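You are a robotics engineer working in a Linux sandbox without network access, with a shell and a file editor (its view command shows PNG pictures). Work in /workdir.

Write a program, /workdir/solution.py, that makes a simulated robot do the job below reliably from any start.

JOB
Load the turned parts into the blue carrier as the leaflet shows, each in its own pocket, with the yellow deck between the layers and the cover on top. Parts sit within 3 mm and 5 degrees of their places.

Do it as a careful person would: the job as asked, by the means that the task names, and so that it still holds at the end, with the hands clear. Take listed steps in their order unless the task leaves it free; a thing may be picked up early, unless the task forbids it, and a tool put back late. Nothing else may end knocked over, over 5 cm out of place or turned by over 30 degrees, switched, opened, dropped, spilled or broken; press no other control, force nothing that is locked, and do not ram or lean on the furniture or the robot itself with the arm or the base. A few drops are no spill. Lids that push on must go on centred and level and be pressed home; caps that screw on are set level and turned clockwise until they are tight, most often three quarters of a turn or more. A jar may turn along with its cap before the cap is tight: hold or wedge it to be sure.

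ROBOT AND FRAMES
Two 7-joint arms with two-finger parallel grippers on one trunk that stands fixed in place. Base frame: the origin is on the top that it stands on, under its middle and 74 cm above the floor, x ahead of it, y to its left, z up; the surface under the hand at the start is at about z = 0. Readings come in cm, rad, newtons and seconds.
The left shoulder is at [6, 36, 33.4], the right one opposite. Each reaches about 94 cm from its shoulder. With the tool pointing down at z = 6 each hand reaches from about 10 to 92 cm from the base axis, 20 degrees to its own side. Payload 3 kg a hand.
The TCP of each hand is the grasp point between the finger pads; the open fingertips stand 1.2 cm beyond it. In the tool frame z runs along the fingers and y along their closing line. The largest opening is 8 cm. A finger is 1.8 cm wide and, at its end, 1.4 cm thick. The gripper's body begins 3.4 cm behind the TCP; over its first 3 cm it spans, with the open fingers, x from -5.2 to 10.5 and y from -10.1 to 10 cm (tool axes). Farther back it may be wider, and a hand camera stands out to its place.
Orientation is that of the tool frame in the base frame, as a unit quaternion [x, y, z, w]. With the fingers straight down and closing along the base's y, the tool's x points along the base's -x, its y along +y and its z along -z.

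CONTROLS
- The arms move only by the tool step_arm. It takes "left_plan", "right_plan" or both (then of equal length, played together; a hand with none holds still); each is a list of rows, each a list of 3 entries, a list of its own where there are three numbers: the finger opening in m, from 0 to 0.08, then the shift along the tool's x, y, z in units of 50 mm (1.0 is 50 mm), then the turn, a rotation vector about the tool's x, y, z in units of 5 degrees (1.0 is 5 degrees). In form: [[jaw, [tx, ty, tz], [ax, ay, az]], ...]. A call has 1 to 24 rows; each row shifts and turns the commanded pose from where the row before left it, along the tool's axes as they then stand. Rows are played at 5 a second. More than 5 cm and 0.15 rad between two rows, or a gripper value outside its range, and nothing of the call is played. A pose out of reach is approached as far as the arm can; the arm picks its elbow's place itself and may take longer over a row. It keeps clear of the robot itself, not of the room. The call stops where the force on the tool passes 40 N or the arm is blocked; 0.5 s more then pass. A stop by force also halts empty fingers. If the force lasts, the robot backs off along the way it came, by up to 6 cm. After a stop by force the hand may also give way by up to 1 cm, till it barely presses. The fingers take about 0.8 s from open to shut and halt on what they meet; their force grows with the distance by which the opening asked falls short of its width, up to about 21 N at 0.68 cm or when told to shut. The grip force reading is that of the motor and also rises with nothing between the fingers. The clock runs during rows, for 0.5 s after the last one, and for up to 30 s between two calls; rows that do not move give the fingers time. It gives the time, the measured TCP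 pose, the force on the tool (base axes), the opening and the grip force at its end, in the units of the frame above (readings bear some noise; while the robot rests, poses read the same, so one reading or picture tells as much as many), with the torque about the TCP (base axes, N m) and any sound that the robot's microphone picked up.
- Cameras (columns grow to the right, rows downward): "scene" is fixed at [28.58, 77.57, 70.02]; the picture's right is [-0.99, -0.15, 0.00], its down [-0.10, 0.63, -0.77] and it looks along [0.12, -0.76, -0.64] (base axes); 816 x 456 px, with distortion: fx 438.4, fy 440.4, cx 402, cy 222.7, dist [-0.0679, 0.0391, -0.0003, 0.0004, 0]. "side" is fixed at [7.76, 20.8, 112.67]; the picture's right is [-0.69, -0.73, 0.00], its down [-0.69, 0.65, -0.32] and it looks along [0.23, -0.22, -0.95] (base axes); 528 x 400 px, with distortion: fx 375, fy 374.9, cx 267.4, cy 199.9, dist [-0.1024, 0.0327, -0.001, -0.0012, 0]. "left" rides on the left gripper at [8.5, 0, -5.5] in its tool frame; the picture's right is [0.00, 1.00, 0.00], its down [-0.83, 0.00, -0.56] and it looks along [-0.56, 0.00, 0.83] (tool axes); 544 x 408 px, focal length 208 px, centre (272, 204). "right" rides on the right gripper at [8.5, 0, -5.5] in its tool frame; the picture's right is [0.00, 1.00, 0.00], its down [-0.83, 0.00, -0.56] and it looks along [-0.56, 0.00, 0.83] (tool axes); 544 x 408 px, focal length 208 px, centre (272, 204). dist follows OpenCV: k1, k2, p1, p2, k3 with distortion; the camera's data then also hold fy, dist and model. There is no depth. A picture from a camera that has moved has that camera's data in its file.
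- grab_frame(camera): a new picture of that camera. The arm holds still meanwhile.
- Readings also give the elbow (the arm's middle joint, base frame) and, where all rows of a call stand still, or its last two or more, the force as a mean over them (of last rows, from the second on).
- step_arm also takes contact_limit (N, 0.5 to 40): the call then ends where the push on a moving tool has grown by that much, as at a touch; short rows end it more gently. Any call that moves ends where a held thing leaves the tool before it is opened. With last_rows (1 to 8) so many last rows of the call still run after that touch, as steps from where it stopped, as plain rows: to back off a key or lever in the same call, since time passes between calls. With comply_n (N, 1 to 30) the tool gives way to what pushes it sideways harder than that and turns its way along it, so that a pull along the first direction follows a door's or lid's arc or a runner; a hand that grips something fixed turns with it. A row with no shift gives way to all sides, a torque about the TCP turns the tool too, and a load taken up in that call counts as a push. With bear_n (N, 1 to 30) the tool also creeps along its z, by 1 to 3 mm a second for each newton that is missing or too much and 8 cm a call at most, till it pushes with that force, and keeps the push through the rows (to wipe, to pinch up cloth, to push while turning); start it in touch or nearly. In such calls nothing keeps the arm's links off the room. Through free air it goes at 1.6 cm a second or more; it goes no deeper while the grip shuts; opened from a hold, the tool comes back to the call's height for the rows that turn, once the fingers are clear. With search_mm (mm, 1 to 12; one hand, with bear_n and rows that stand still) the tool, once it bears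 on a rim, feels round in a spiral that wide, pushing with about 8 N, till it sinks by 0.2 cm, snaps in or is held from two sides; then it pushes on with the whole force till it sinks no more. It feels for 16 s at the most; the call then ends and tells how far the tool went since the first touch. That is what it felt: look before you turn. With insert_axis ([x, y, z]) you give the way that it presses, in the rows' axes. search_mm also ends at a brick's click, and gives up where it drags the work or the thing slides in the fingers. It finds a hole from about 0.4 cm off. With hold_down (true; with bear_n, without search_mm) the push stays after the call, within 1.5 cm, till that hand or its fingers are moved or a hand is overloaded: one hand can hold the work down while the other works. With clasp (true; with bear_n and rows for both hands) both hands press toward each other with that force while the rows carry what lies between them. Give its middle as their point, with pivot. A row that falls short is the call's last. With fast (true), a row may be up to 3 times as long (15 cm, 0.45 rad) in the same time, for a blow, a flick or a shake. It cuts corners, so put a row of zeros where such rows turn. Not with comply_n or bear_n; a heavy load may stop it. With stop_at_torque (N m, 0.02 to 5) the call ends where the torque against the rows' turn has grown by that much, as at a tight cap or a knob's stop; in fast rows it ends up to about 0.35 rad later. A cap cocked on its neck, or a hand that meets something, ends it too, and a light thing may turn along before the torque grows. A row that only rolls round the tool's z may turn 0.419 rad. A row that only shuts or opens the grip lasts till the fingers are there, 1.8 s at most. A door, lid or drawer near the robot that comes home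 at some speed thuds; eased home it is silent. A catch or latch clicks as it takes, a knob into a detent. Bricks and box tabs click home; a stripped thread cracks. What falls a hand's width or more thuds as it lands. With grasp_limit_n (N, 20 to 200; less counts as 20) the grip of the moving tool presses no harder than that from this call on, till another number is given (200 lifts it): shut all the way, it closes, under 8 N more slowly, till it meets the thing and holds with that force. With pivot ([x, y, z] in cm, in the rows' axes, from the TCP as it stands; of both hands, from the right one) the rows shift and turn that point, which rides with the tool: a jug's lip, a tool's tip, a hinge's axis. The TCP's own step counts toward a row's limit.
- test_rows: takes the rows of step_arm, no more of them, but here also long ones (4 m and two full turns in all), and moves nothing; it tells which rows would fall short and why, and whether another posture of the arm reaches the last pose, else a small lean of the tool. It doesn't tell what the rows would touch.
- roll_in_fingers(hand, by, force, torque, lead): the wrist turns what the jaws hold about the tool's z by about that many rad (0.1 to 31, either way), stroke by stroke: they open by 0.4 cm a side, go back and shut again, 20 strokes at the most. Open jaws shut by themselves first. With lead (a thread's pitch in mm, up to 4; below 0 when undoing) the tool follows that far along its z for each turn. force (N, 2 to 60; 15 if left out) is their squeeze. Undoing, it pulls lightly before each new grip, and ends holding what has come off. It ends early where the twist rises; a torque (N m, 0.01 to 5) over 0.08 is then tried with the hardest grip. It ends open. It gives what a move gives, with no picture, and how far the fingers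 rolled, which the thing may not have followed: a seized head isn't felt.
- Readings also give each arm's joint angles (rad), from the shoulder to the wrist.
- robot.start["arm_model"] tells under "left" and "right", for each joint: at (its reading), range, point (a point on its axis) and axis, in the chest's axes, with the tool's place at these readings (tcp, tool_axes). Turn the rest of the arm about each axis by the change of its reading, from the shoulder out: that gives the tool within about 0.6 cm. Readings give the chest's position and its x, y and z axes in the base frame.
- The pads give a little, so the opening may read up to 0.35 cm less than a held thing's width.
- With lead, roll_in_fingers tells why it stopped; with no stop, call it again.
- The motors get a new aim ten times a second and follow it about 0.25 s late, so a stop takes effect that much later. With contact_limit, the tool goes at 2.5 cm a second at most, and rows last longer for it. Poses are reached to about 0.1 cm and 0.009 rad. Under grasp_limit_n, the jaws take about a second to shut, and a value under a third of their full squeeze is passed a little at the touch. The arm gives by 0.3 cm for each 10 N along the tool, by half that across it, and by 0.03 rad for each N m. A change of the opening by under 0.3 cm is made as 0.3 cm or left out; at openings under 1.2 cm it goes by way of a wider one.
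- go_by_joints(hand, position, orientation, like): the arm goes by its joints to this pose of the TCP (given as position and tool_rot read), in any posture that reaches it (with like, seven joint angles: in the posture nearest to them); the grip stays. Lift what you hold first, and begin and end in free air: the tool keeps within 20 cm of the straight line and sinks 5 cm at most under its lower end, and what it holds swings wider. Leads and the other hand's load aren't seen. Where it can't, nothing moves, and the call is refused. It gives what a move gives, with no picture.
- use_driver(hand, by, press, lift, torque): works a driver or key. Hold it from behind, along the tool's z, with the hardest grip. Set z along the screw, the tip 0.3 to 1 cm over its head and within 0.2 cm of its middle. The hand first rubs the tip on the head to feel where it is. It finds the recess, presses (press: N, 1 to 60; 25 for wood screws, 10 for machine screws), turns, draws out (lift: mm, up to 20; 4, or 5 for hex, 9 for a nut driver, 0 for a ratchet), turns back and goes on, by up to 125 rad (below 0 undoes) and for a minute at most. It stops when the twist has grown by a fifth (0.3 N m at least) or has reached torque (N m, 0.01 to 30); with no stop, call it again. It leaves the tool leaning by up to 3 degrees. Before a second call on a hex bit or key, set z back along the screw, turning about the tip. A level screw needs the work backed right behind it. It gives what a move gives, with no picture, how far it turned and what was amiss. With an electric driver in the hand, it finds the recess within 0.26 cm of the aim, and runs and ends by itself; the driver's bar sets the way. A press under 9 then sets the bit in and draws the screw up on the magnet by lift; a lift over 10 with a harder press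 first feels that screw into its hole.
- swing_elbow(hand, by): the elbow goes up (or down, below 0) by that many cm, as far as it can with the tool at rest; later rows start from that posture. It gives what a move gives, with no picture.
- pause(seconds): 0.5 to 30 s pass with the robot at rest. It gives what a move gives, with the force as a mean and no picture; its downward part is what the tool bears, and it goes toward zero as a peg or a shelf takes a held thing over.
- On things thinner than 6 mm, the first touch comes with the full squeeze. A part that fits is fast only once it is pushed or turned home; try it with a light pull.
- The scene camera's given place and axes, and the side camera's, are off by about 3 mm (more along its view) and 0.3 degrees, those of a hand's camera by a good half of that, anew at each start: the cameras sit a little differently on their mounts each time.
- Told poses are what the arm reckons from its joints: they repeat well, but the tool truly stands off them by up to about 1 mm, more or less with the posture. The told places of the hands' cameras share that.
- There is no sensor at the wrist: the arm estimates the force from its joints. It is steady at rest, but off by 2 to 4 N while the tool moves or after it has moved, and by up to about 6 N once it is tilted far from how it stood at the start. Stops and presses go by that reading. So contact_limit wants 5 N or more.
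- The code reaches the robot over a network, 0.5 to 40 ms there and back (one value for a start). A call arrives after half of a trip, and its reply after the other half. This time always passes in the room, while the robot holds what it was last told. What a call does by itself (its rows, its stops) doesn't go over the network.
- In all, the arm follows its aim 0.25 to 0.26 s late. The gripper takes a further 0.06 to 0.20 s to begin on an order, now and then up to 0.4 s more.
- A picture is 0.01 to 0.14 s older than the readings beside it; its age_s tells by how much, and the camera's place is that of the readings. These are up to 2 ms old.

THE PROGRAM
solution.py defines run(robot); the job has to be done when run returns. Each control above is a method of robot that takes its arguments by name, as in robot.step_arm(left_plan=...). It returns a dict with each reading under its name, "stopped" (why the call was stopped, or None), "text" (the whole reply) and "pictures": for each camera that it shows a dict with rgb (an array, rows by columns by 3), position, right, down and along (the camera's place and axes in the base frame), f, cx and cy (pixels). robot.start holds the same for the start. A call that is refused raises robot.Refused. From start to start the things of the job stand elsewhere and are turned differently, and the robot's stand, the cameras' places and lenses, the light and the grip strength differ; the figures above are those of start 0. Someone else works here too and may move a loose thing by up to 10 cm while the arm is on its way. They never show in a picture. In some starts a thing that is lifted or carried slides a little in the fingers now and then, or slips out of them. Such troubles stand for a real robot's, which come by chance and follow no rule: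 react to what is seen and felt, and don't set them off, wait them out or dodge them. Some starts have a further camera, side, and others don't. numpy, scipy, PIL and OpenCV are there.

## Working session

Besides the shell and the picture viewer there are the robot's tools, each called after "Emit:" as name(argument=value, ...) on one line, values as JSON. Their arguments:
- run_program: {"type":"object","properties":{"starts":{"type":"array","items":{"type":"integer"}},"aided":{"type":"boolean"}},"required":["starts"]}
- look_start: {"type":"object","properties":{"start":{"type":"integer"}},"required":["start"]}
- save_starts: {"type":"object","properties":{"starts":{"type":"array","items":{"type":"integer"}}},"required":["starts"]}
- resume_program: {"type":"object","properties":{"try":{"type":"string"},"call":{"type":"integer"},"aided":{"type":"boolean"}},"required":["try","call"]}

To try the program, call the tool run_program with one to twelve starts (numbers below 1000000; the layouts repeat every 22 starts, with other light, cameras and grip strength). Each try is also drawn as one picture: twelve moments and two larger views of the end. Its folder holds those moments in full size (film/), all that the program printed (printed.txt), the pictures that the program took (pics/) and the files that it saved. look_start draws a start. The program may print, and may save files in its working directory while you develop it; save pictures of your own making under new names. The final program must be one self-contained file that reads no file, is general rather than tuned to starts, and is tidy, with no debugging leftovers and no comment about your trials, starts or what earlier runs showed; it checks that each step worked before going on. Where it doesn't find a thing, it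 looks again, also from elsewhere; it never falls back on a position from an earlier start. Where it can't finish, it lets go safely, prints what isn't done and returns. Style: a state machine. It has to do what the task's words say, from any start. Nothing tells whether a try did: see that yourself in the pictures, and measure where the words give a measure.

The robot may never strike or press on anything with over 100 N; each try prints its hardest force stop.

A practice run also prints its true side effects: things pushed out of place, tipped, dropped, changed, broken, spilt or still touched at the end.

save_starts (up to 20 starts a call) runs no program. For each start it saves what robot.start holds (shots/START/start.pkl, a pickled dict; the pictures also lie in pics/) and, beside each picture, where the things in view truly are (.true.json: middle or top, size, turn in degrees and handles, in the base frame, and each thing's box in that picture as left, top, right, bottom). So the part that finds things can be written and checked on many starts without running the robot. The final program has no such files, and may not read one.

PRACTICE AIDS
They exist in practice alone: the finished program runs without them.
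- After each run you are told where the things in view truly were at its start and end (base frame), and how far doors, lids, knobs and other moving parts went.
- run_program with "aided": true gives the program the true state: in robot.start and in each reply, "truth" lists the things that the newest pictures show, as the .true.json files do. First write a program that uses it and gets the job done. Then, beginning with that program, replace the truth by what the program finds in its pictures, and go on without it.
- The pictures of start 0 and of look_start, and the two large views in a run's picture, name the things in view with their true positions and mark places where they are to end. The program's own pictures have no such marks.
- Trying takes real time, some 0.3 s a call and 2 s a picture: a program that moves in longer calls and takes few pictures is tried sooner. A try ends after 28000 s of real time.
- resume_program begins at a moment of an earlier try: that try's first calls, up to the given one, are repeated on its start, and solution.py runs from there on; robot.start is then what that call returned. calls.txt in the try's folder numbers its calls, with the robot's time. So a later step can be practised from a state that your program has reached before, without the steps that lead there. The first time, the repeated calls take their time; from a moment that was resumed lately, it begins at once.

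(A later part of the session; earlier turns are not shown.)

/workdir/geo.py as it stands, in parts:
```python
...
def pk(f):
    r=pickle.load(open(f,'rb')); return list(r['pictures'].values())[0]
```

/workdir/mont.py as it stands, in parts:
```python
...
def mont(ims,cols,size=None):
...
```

View /workdir/tmp/a.png

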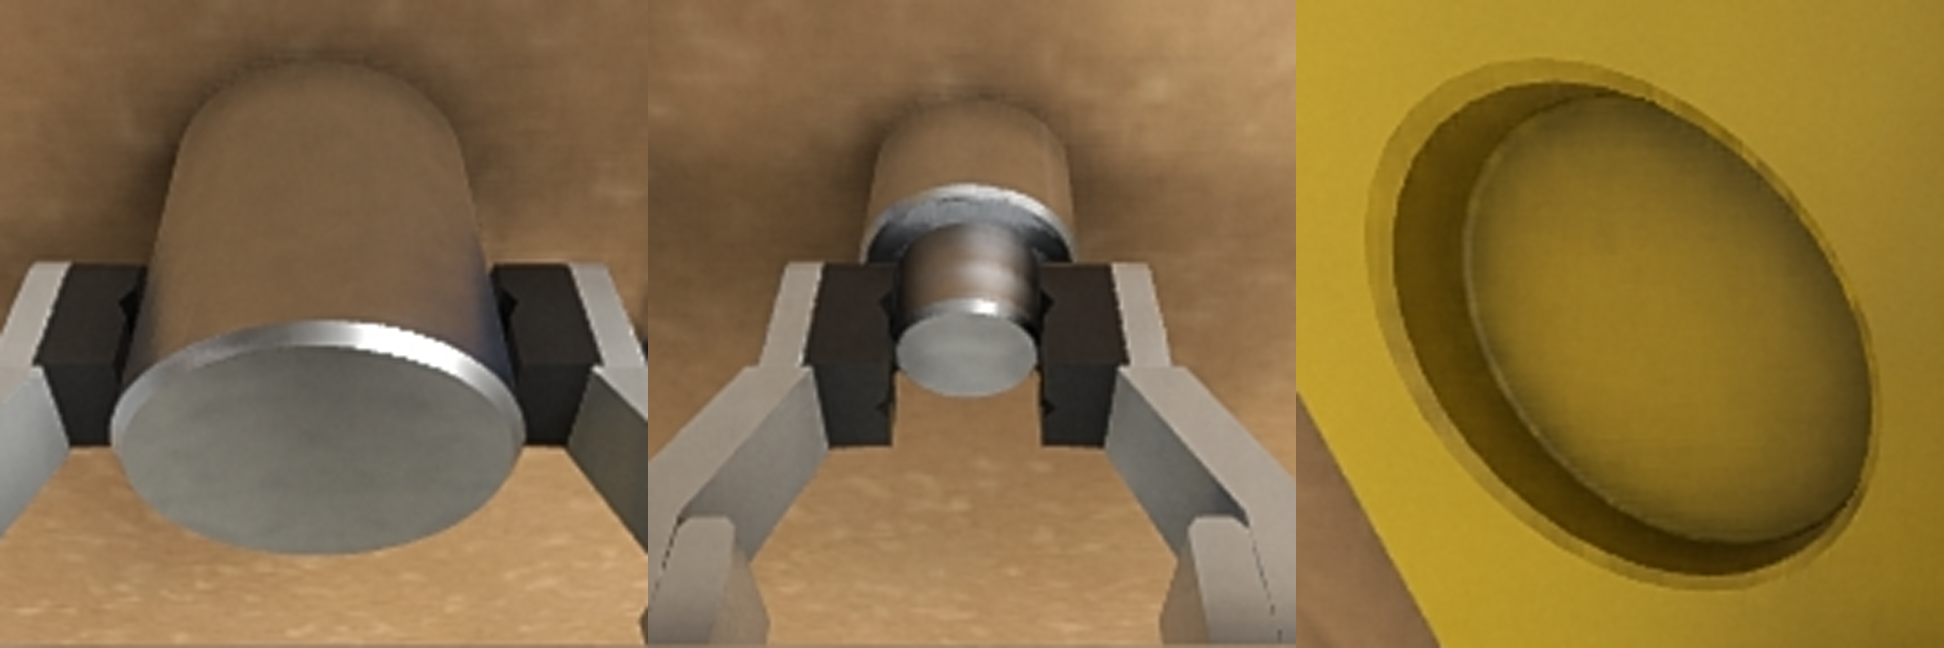

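```bash
cd /workdir; ls; cat geo.py dev.py kin.py truth.py show.py mont.py
```

```text
calib.py
dev.py
geo.py
kin.py
mont.py
pics
runs
shots
show.py
solution.py
start0
tmp
truth.py
import numpy as np,cv2,json
def cam(f):
    c=json.load(open(f[:-4]+'.json')); c['rgb']=cv2.imread(f)[:,:,::-1].copy(); return c
def proj(c,P):
    R=np.array([c['right'],c['down'],c['along']]); q=(np.asarray(P,float)-c['position'])@R.T
    return np.stack([q[...,0]/q[...,2]*c['f']+c['cx']-.5,q[...,1]/q[...,2]*c['f']+c['cy']-.5],-1)
def ortho(c,x0,x1,y0,y1,z,res):
    X,Y=np.meshgrid(np.arange(x0,x1,1/res),np.arange(y0,y1,1/res),indexing='ij')
    uv=proj(c,np.stack([X,Y,np.full_like(X,z)],-1)).astype(np.float32)
    im=cv2.remap(c['rgb'][:,:,::-1],uv[...,0],uv[...,1],cv2.INTER_CUBIC)
    for x in range(int(np.ceil(x0)),int(x1)+1):
        for y in range(int(np.ceil(y0)),int(y1)+1):
            cv2.circle(im,(int((y-y0)*res),int((x-x0)*res)),2 if x%5==0 and y%5==0 else 1,(0,0,255),-1)
    return im
import pickle,glob
def pk(f):
    r=pickle.load(open(f,'rb')); return list(r['pictures'].values())[0]
import numpy as np, pickle, time, os, json
from scipy.spatial.transform import Rotation as Rot
def down(yaw=0,pitch=0,roll=0):
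    """yaw deg about base z; pitch deg about tool y; roll about tool x"""
    return (Rot.from_euler('z',yaw,degrees=True)*Rot.from_quat([0,1,0,0])*Rot.from_euler('y',pitch,degrees=True)*Rot.from_euler('x',roll,degrees=True)).as_matrix()
class D:
    def __init__(s,robot):
        s.r=robot; s.last=robot.start; s.jaw={h:min(0.08,robot.start[h+'_width']/100) for h in('left','right')}; s.n=0
    def pose(s,h): return np.array(s.last[h+'_position']),Rot.from_quat(s.last[h+'_tool_rot']).as_matrix()
    def rows(s,h,p,R,step=4.5,p0=None,R0=None):
        if p0 is None: p0,R0=s.pose(h)
        p=np.array(p,float)
        rv=Rot.from_matrix(R0.T@R).as_rotvec()
        n=int(max(1,np.ceil(np.linalg.norm(p-p0)/step),np.ceil(np.linalg.norm(rv)/0.14)))
        rows=[]
        for i in range(n):
            Ri=R0@Rot.from_rotvec(rv*i/n).as_matrix()
            rows.append([s.jaw[h],list(Ri.T@(p-p0)/n/5),list(np.degrees(rv)/n/5)])
        return rows
    def move(s,h,p,R,step=4.5,**kw):
        rows=s.rows(h,p,R,step)
        for i in range(0,len(rows),24):
            s.last=s.r.step_arm(**{h+'_plan':rows[i:i+24]},**kw)
            if s.last['stopped']: break
        q,Q=s.pose(h)
        print('move',h,np.round(p,2),'err',np.round(q-p,2),np.round(np.degrees(Rot.from_matrix(R.T@Q).as_rotvec()),2),s.last['stopped'],s.last[h+'_joint angles'],s.last[h+'_contact_force'],s.last['clock'])
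        return s.last
    def grip(s,h,w,**kw):
        s.jaw[h]=w
        s.last=s.r.step_arm(**{h+'_plan':[[w,[0,0,0],[0,0,0]]]},**kw)
        print('grip',h,w,s.last[h+'_width'],s.last[h+'_gripper_force'],s.last['stopped'])
        return s.last
    def pic(s,c,name=None):
        r=s.r.grab_frame(camera=c); s.n+=1
        pickle.dump(r,open(f'f{s.n:03d}_{name or c}.pkl','wb'))
        return r
import numpy as np
from scipy.spatial.transform import Rotation as Rot
class Kin:
    def __init__(s,start,h):
        m=start['arm_model'][h]; A=np.array(start['chest axes']).T; c=np.array(start['chest position'])
        s.at=np.array(m['at']); s.lo,s.hi=np.array(m['range']).T
        s.pt=np.array(m['point'])@A.T+c; s.ax=np.array(m['axis'])@A.T; s.ax/=np.linalg.norm(s.ax,axis=1)[:,None]
        s.tcp=A@m['tcp']+c; s.R=A@np.array(m['tool_axes']).T
        s.K=np.array([np.cross(np.eye(3),a) for a in s.ax])
    def frames(s,q):
        q=np.atleast_2d(q); d=(q-s.at)[...,None,None]
        Rj=np.eye(3)+np.sin(d)*s.K+(1-np.cos(d))*(s.K@s.K)
        R=np.broadcast_to(np.eye(3),(len(q),3,3)); t=np.zeros((len(q),3)); Rs=[];ts=[]
        for j in range(7):
            Rn=R@Rj[:,j]; t=t+(R-Rn)@s.pt[j]; R=Rn; Rs.append(R); ts.append(t)
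        return np.stack(Rs,1),np.stack(ts,1)
    def fk(s,q):
        R,t=s.frames(q); return R[:,6]@s.tcp+t[:,6],R[:,6]@s.R
    def ik(s,p,Rt,q,n=60,margin=0.08,w=None):
        q=np.array(np.atleast_2d(q),float)
        for i in range(n):
            R,t=s.frames(q); P=R[:,6]@s.tcp+t[:,6]
            e=np.concatenate([(p-P)/30,Rot.from_matrix(Rt@(R[:,6]@s.R).transpose(0,2,1)).as_rotvec()],1)
            ax=np.einsum('njab,jb->nja',R,s.ax); pt=np.einsum('njab,jb->nja',R,s.pt)+t
            J=np.concatenate([np.cross(ax,P[:,None]-pt)/30,ax],2)
            if w is not None: J=J*w[:,None]
            dq=(J@np.linalg.solve(J.transpose(0,2,1)@J+1e-3*np.eye(6),e[...,None]))[...,0]
            dq*=np.minimum(1,0.4/np.abs(dq).max(1,keepdims=True).clip(1e-9))
            q=np.clip(q+dq,s.lo+margin,s.hi-margin)
        return q,np.linalg.norm(e,axis=1)
import json,glob
def things(s):
    out={}
    for f in glob.glob(f'/workdir/shots/{s}/pics/*.true.json'):
        for t in json.load(open(f))['things']:
            out[(t['name'],tuple(t['centre']))]=t
    return list(out.values())
import sys,cv2,numpy as np
from mont import mont
# usage: show.py out cols scale [rot] files...
out,cols,sc=sys.argv[1],int(sys.argv[2]),float(sys.argv[3])
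fs=sys.argv[4:]; rot=False
if fs[0]=='rot': rot=True; fs=fs[1:]
ims=[]
for f in fs:
    im=cv2.imread(f)
    if rot: im=im[::-1,::-1].copy()
    im=cv2.resize(im,None,fx=sc,fy=sc,interpolation=cv2.INTER_CUBIC if sc>=1 else cv2.INTER_AREA)
    cv2.putText(im,f.split('/')[-1][:-4],(4,16),0,0.55,(0,255,0),2); ims.append(im)
cv2.imwrite(out,mont(ims,cols))
import pickle,sys,cv2,numpy as np
def load(s): return pickle.load(open(f'shots/{s}/start.pkl','rb'))
def mont(ims,cols,size=None):
    if size is None: size=(max(i.shape[1] for i in ims),max(i.shape[0] for i in ims))
    rows=(len(ims)+cols-1)//cols
    out=np.zeros((rows*size[1],cols*size[0],3),np.uint8)
    for k,i in enumerate(ims):
        s=min(size[0]/i.shape[1],size[1]/i.shape[0])
        j=cv2.resize(i,(int(i.shape[1]*s),int(i.shape[0]*s)),interpolation=cv2.INTER_AREA if s<1 else cv2.INTER_CUBIC)
        out[k//cols*size[1]:k//cols*size[1]+j.shape[0],k%cols*size[0]:k%cols*size[0]+j.shape[1]]=j
    return out
if __name__=='__main__':
    cam=sys.argv[1]; a,b=int(sys.argv[2]),int(sys.argv[3])
    ims=[]
    for s in range(a,b):
        d=load(s)
        if cam in d['pictures']:
            im=d['pictures'][cam]['rgb'][:,:,::-1].copy()
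            cv2.putText(im,str(s),(5,25),0,0.9,(0,255,0),2); ims.append(im)
    cv2.imwrite(sys.argv[4],mont(ims,3,(660,440)))
```

```bash
cd /workdir; cat calib.py; cat solution.py; ls runs runs/005_start0 runs/007_start0
```

```text
from geo import *
from mont import mont
from scipy.optimize import least_squares
from scipy.spatial.transform import Rotation as Rot
from scipy.ndimage import gaussian_filter1d
np.set_printoptions(precision=3,suppress=True,linewidth=150)
fs=sorted(glob.glob('runs/004_start0/f*.pkl'))
V=[(f.split('_')[-1][:-4],pk(f)) for f in fs if f.split('_')[-1][:-4] in('base','deck','cover','spigot')]
P0=dict(tx=0,ty=0,tz=0,rx=0,ry=0,rz=0,k1=0,bx=31.5,by=-10,ba=-90,dx=49.1,dy=6.4,da=-95,cx=49.4,cy=-29.1,ca=-90,
 bh=1.8,dh=1.4,ch=0.5,bpu=7.2,bpv=4.0,bpr=2.55,dpu=7.2,dpv=4,dpr=2.15,dsr=1.75,dhu=11.8,dhr=.9,chu=11.8,chr=.6,sx=36.9,sy=11.4,sh=2.0,sr=1.0,cr=1.2,ins=0.0)
def rect(h,cr,ins):
    X=[];T=[]
    for s in(1,-1):
        for u in np.linspace(-12.5,12.5,40): X.append([u,s*(7.25-ins),h]);T.append([0,s,0])
        for v in np.linspace(-5.7,5.7,20): X.append([s*(14-ins),v,h]);T.append([s,0,0])
    return np.array(X),np.array(T,float)
def circ(u,v,z,r,n=24):
    a=np.arange(n)*2*np.pi/n; N=np.c_[np.cos(a),np.sin(a),0*a]; return N*r+[u,v,z],N
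def model(p,kind):
    L=[]
    if kind=='base':
        L=[rect(p['bh'],p['cr'],p['ins'])]+[circ(i*p['bpu'],j*p['bpv'],p['bh'],p['bpr']) for i in(-1,0,1) for j in(-1,1)]
    if kind=='deck':
        L=[rect(p['dh'],p['cr'],p['ins'])]+[circ(i*p['dpu'],j*p['dpv'],p['dh'],p['dpr'] if i else p['dsr']) for i in(-1,0,1) for j in(-1,1)]+[circ(i*p['dhu'],0,p['dh'],p['dhr']) for i in(-1,1)]
    if kind=='cover':
        L=[rect(p['ch'],p['cr'],p['ins'])]+[circ(i*p['chu'],0,p['ch'],p['chr']) for i in(-1,1)]
    if kind=='spigot':
        L=[circ(0,0,p['sh'],1.6),circ(0,0,3.55,p['sr'])]
    k=kind[0]; R=Rot.from_euler('z',p.get(k+'a',0),degrees=True).as_matrix()
    return np.concatenate([l[0] for l in L])@R.T+[p[k+'x'],p[k+'y'],0],np.concatenate([l[1] for l in L])@R.T
def pr(c,p,X):
    R=np.array([c['right'],c['down'],c['along']]); q=((X-c['position'])@R.T-[p['tx'],p['ty'],p['tz']])@Rot.from_rotvec([p['rx'],p['ry'],p['rz']],degrees=True).as_matrix()
    u=q[:,:2]/q[:,2:]; u=u*(1+p['k1']*(u**2).sum(1,keepdims=True))
    return u*c['f']+[c['cx']-.5,c['cy']-.5]
p=dict(P0)
for it,(rng,free) in enumerate([(6,list(P0)[:6]+list(P0)[7:19]),(4,list(P0)[:6]+list(P0)[7:19]),(3,list(P0)[:-2]),(2,list(P0)[:-2]),(1.5,list(P0))]):
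    obs=[]
    for kind,c in V:
        X,N=model(p,kind); T=np.cross(N,[0,0,1]); u=pr(c,p,X); t=pr(c,p,X+.01*T)-u; n=np.c_[t[:,1],-t[:,0]]; n/=np.linalg.norm(n,axis=1)[:,None]
        s=np.arange(-rng-2,rng+2.01,.25); g=(u[:,None]+s[None,:,None]*n[:,None]).astype(np.float32)
        pf=cv2.remap(c['rgb'].astype(np.float32),g[...,0],g[...,1],cv2.INTER_LINEAR)
        G=np.linalg.norm(gaussian_filter1d(pf,2.5,axis=1,order=1),axis=2)[:,8:-8]*4; k=G.argmax(1)
        ok=(k>0)&(k<G.shape[1]-1)&(u[:,0]>8)&(u[:,0]<536)&(u[:,1]>8)&(u[:,1]<(250 if kind!='spigot' else 300))&(G.max(1)>6)
        obs.append((ok,u+s[8:-8][k][:,None]*n,n))
    def res(x):
        q=dict(p); q.update(zip(free,x))
        return np.concatenate([((pr(c,q,model(q,kind)[0])-o[1])*o[2]).sum(1)[o[0]] for (kind,c),o in zip(V,obs)])
    r=least_squares(res,[p[k] for k in free],loss='cauchy',f_scale=.4,max_nfev=12); p.update(zip(free,r.x))
    print(it,np.median(np.abs(r.fun)),{k:round(float(v),3) for k,v in p.items()})
ims=[]
for i in(0,3,8,10,13,22):
    kind,c=V[i]; im=cv2.resize(c['rgb'][:,:,::-1],None,fx=1.8,fy=1.8,interpolation=cv2.INTER_CUBIC)
    for u in pr(c,p,model(p,kind)[0]): cv2.circle(im,tuple(((u+.5)*1.8*16-8).astype(int)),12,(0,0,255),-1,cv2.LINE_AA,4)
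    ims.append(im[:600])
cv2.imwrite('tmp/a.png',mont(ims,2))
import numpy as np, pickle, time, os, json
from scipy.spatial.transform import Rotation as Rot
def down(yaw=0,pitch=0,roll=0):
    """yaw deg about base z; pitch deg about tool y; roll about tool x"""
    return (Rot.from_euler('z',yaw,degrees=True)*Rot.from_quat([0,1,0,0])*Rot.from_euler('y',pitch,degrees=True)*Rot.from_euler('x',roll,degrees=True)).as_matrix()
class D:
    def __init__(s,robot):
        s.r=robot; s.last=robot.start; s.jaw={h:min(0.08,robot.start[h+'_width']/100) for h in('left','right')}; s.n=0
    def pose(s,h): return np.array(s.last[h+'_position']),Rot.from_quat(s.last[h+'_tool_rot']).as_matrix()
    def rows(s,h,p,R,step=4.5,p0=None,R0=None):
        if p0 is None: p0,R0=s.pose(h)
        p=np.array(p,float)
        rv=Rot.from_matrix(R0.T@R).as_rotvec()
        n=int(max(1,np.ceil(np.linalg.norm(p-p0)/step),np.ceil(np.linalg.norm(rv)/0.14)))
        rows=[]
        for i in range(n):
            Ri=R0@Rot.from_rotvec(rv*i/n).as_matrix()
            rows.append([s.jaw[h],list(Ri.T@(p-p0)/n/5),list(np.degrees(rv)/n/5)])
        return rows
    def move(s,h,p,R,step=4.5,**kw):
        rows=s.rows(h,p,R,step)
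        for i in range(0,len(rows),24):
            s.last=s.r.step_arm(**{h+'_plan':rows[i:i+24]},**kw)
            if s.last['stopped']: break
        q,Q=s.pose(h)
        0 and print('move',h,np.round(p,2),'err',np.round(q-p,2),np.round(np.degrees(Rot.from_matrix(R.T@Q).as_rotvec()),2),s.last['stopped'],s.last[h+'_joint angles'],s.last[h+'_contact_force'],s.last['clock'])
        return s.last
    def grip(s,h,w,**kw):
        s.jaw[h]=w
        s.last=s.r.step_arm(**{h+'_plan':[[w,[0,0,0],[0,0,0]]]},**kw)
        print('grip',h,w,s.last[h+'_width'],s.last[h+'_gripper_force'],s.last['stopped'])
        return s.last
    def pic(s,c,name=None):
        r=s.r.grab_frame(camera=c); s.n+=1
        pickle.dump(r,open(f'f{s.n:03d}_{name or c}.pkl','wb'))
        return r
import numpy as np
from scipy.spatial.transform import Rotation as Rot
class Kin:
    def __init__(s,start,h):
        m=start['arm_model'][h]; A=np.array(start['chest axes']).T; c=np.array(start['chest position'])
        s.at=np.array(m['at']); s.lo,s.hi=np.array(m['range']).T
        s.pt=np.array(m['point'])@A.T+c; s.ax=np.array(m['axis'])@A.T; s.ax/=np.linalg.norm(s.ax,axis=1)[:,None]
        s.tcp=A@m['tcp']+c; s.R=A@np.array(m['tool_axes']).T
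        s.K=np.array([np.cross(np.eye(3),a) for a in s.ax])
    def frames(s,q):
        q=np.atleast_2d(q); d=(q-s.at)[...,None,None]
        Rj=np.eye(3)+np.sin(d)*s.K+(1-np.cos(d))*(s.K@s.K)
        R=np.broadcast_to(np.eye(3),(len(q),3,3)); t=np.zeros((len(q),3)); Rs=[];ts=[]
        for j in range(7):
            Rn=R@Rj[:,j]; t=t+(R-Rn)@s.pt[j]; R=Rn; Rs.append(R); ts.append(t)
        return np.stack(Rs,1),np.stack(ts,1)
    def fk(s,q):
        R,t=s.frames(q); return R[:,6]@s.tcp+t[:,6],R[:,6]@s.R
    def ik(s,p,Rt,q,n=60,margin=0.08,w=None):
        q=np.array(np.atleast_2d(q),float)
        for i in range(n):
            R,t=s.frames(q); P=R[:,6]@s.tcp+t[:,6]
            e=np.concatenate([(p-P)/30,Rot.from_matrix(Rt@(R[:,6]@s.R).transpose(0,2,1)).as_rotvec()],1)
            ax=np.einsum('njab,jb->nja',R,s.ax); pt=np.einsum('njab,jb->nja',R,s.pt)+t
            J=np.concatenate([np.cross(ax,P[:,None]-pt)/30,ax],2)
            if w is not None: J=J*w[:,None]
            dq=(J@np.linalg.solve(J.transpose(0,2,1)@J+1e-3*np.eye(6),e[...,None]))[...,0]
            dq*=np.minimum(1,0.4/np.abs(dq).max(1,keepdims=True).clip(1e-9))
            q=np.clip(q+dq,s.lo+margin,s.hi-margin)
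        return q,np.linalg.norm(e,axis=1)
def run(robot):
    d=D(robot)
    K={h:Kin(robot.start,h) for h in('left','right')}
    out=open('log.txt','w')
    def go(h,p,R):
        k=K[h]; sg=1 if h=='right' else -1
        az=np.arctan2(p[1]+36*sg,p[0]-6)*sg
        yaw=np.arctan2(-R[0,1],R[1,1])*sg
        q7=(az-yaw+0.78+np.pi)%(2*np.pi)-np.pi-0.78
        q,e=k.ik(np.array(p),R,[az,0,0,2.3,0,0.84,q7],n=100)
        t=d.last['clock']
        try:
            d.last=robot.go_by_joints(hand=h,position=list(p),orientation=list(Rot.from_matrix(R).as_quat()),like=list(q[0]))
            P,Q=d.pose(h)
            print(h,np.round(p,1),'err',(P-p).round(2),np.degrees(Rot.from_matrix(R.T@Q).as_rotvec()).round(2),np.abs(q[0]-d.last[h+'_joint angles']).max().round(3),round(d.last['clock']-t,1),d.last['stopped'],file=out)
        except robot.Refused as x: print(h,p,q,e,x,file=out)
    for h,sg in(('left',-1),('right',1)):
        go(h,[6+40*np.cos(-.9),sg*(-36+40*np.sin(-.9)),33],down(-sg*52,30)); d.pic(h,'survey'+h)
    for h,sg in(('left',-1),('right',1)):
        for az,r,pt in((-5,47,25),(28,55,15),(60,40,30)):
            a=np.radians(az)
            go(h,[6+r*np.cos(a),sg*(-36+r*np.sin(a)),33],down(sg*az,pt)); d.pic(h,'survey'+h)
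        t=[t for t in robot.grab_frame(camera=h)['truth'] if 'base' in t['name']]
        if t:
          C=np.array(t[0]['centre'])
          az=np.degrees(np.arctan2(C[1]+36*sg,C[0]-6))
          for yaw,pitch,z,back in((az,30,24,1),(az-80,0,17,10),(az+80,0,17,10),(az,0,17,10)):
            R=down(yaw,pitch); off=R@[8.5,0,-5.5]; off[2]=0
            go(h,np.array([C[0],C[1],z])-off+down(yaw)@[back,0,0],R); d.pic(h,'cal'+h)
        go(h,[6+40*np.cos(-.9),sg*(-36+40*np.sin(-.9)),33],down(-sg*52,30))
    if abs(robot.start['left_position'][0]-60.34)<0.01:
        post=np.array([31.40-0.02,2.153,0])
        R=down(90)
        go('right',post+[0,3,16],R)
        for x,y in((0,0),(-2,0),(-2.6,0),(-3.2,0),(-3.8,0),(-4.5,0),(-5.3,0),(-2.6,5),(-3.3,5),(-4.5,5),(-3.3,-5),(-4.5,-5),(-4.5,9),(-4.5,-9),(0,9.5),(0,10.8),(2.6,0),(3.3,0),(5,0),(7,0),(8.5,0),(10,0),(11.2,0),(8.5,1.5),(8.5,2.3),(3.3,4),(4.5,4)):
            p=post-R@[x,y,0]
            d.move('right',p+[0,0,15],R)
            d.move('right',p+[0,0,10],R)
            r=d.move('right',p+[0,0,3.8],R,step=.4,contact_limit=6)
            print((x,y),'depth',round(12.13-r['right_position'][2],2),bool(r['stopped']),r['right_contact_force'],file=out)
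            d.move('right',p+[0,0,15],R)
        d.grip('right',0)
        d.move('right',[21,-10,15],down(0,30)); d.move('right',[22,-10,2.2],down(0,30))
        r=d.move('right',[24.5,-10,2.2],down(0,30),step=.2,contact_limit=20); print(r['right_position'],r['right_contact_force'],r['stopped'],file=out)
        d.move('right',[21,-10,2.2],down(0,30)); d.move('right',[25,-10,25],down(0,30))
        print([t for t in d.pic('right')['truth'] if 'base' in t['name']],file=out)
    out.close()
runs:
003_start0
004_start0
005_start0
006_start0
007_start0
007_start1
007_start18
007_start20
007_start4
007_start8

runs/005_start0:
calls.txt
f001_pre.pkl
f002_at.pkl
f003_held.pkl
f004_held.pkl
f005_held.pkl
f006_placed.pkl
f007_at.pkl
f008_held.pkl
f009_held.pkl
f010_held.pkl
f011_held.pkl
f012_placed.pkl
f013_held.pkl
f014_held.pkl
f015_placed.pkl
f016_held.pkl
f017_held.pkl
f018_placed.pkl
film
film.png
pics
printed.txt
solution.py

runs/007_start0:
calls.txt
f001_surveyleft.pkl
f002_surveyright.pkl
f003_surveyleft.pkl
f004_surveyleft.pkl
f005_surveyleft.pkl
f006_calleft.pkl
f007_calleft.pkl
f008_calleft.pkl
f009_calleft.pkl
f010_surveyright.pkl
f011_surveyright.pkl
f012_surveyright.pkl
f013_calright.pkl
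f014_calright.pkl
f015_calright.pkl
f016_calright.pkl
f017_right.pkl
film
film.png
log.txt
pics
printed.txt
solution.py
```

```bash
cd /workdir; ls runs/007_start0/pics runs/005_start0/pics; python - <<'E'
from geo import *
from mont import mont
ims=[pk(f)['rgb'][:,:,::-1].copy() for f in sorted(glob.glob('runs/007_start0/f*.pkl'))[:16]]
cv2.imwrite('tmp/a.png',mont(ims,4,(480,360)))
ims=[pk(f)['rgb'][:,:,::-1].copy() for f in sorted(glob.glob('runs/005_start0/f*.pkl'))[:18]]
cv2.imwrite('tmp/b.png',mont([ims[i] for i in (0,1,2,3,4,5,6,8,9,10,11,12,13,15,16,17)],4,(480,360)))
E
```

```text
runs/005_start0/pics:
000_left.json
000_left.png
000_right.json
000_right.png
000_scene.json
000_scene.png
000_side.json
000_side.png
015_right.json
015_right.png
017_right.json
017_right.png
019_right.json
019_right.png
022_right.json
022_right.png
027_right.json
027_right.png
088_right.json
088_right.png
094_right.json
094_right.png
097_right.json
097_right.png
099_right.json
099_right.png
104_right.json
104_right.png
107_right.json
107_right.png
110_right.json
110_right.png
117_right.json
117_right.png
123_right.json
123_right.png
128_right.json
128_right.png
135_right.json
135_right.png
141_right.json
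141_right.png
146_right.json
146_right.png

runs/007_start0/pics:
000_left.json
000_left.png
000_right.json
000_right.png
000_scene.json
000_scene.png
000_side.json
000_side.png
002_left.json
002_left.png
005_right.json
005_right.png
007_left.json
007_left.png
009_left.json
009_left.png
012_left.json
012_left.png
013_left.json
013_left.png
015_left.json
015_left.png
018_left.json
018_left.png
020_left.json
020_left.png
023_left.json
023_left.png
027_right.json
027_right.png
029_right.json
029_right.png
031_right.json
031_right.png
032_right.json
032_right.png
035_right.json
035_right.png
037_right.json
037_right.png
040_right.json
040_right.png
042_right.json
042_right.png
182_right.json
182_right.png
```

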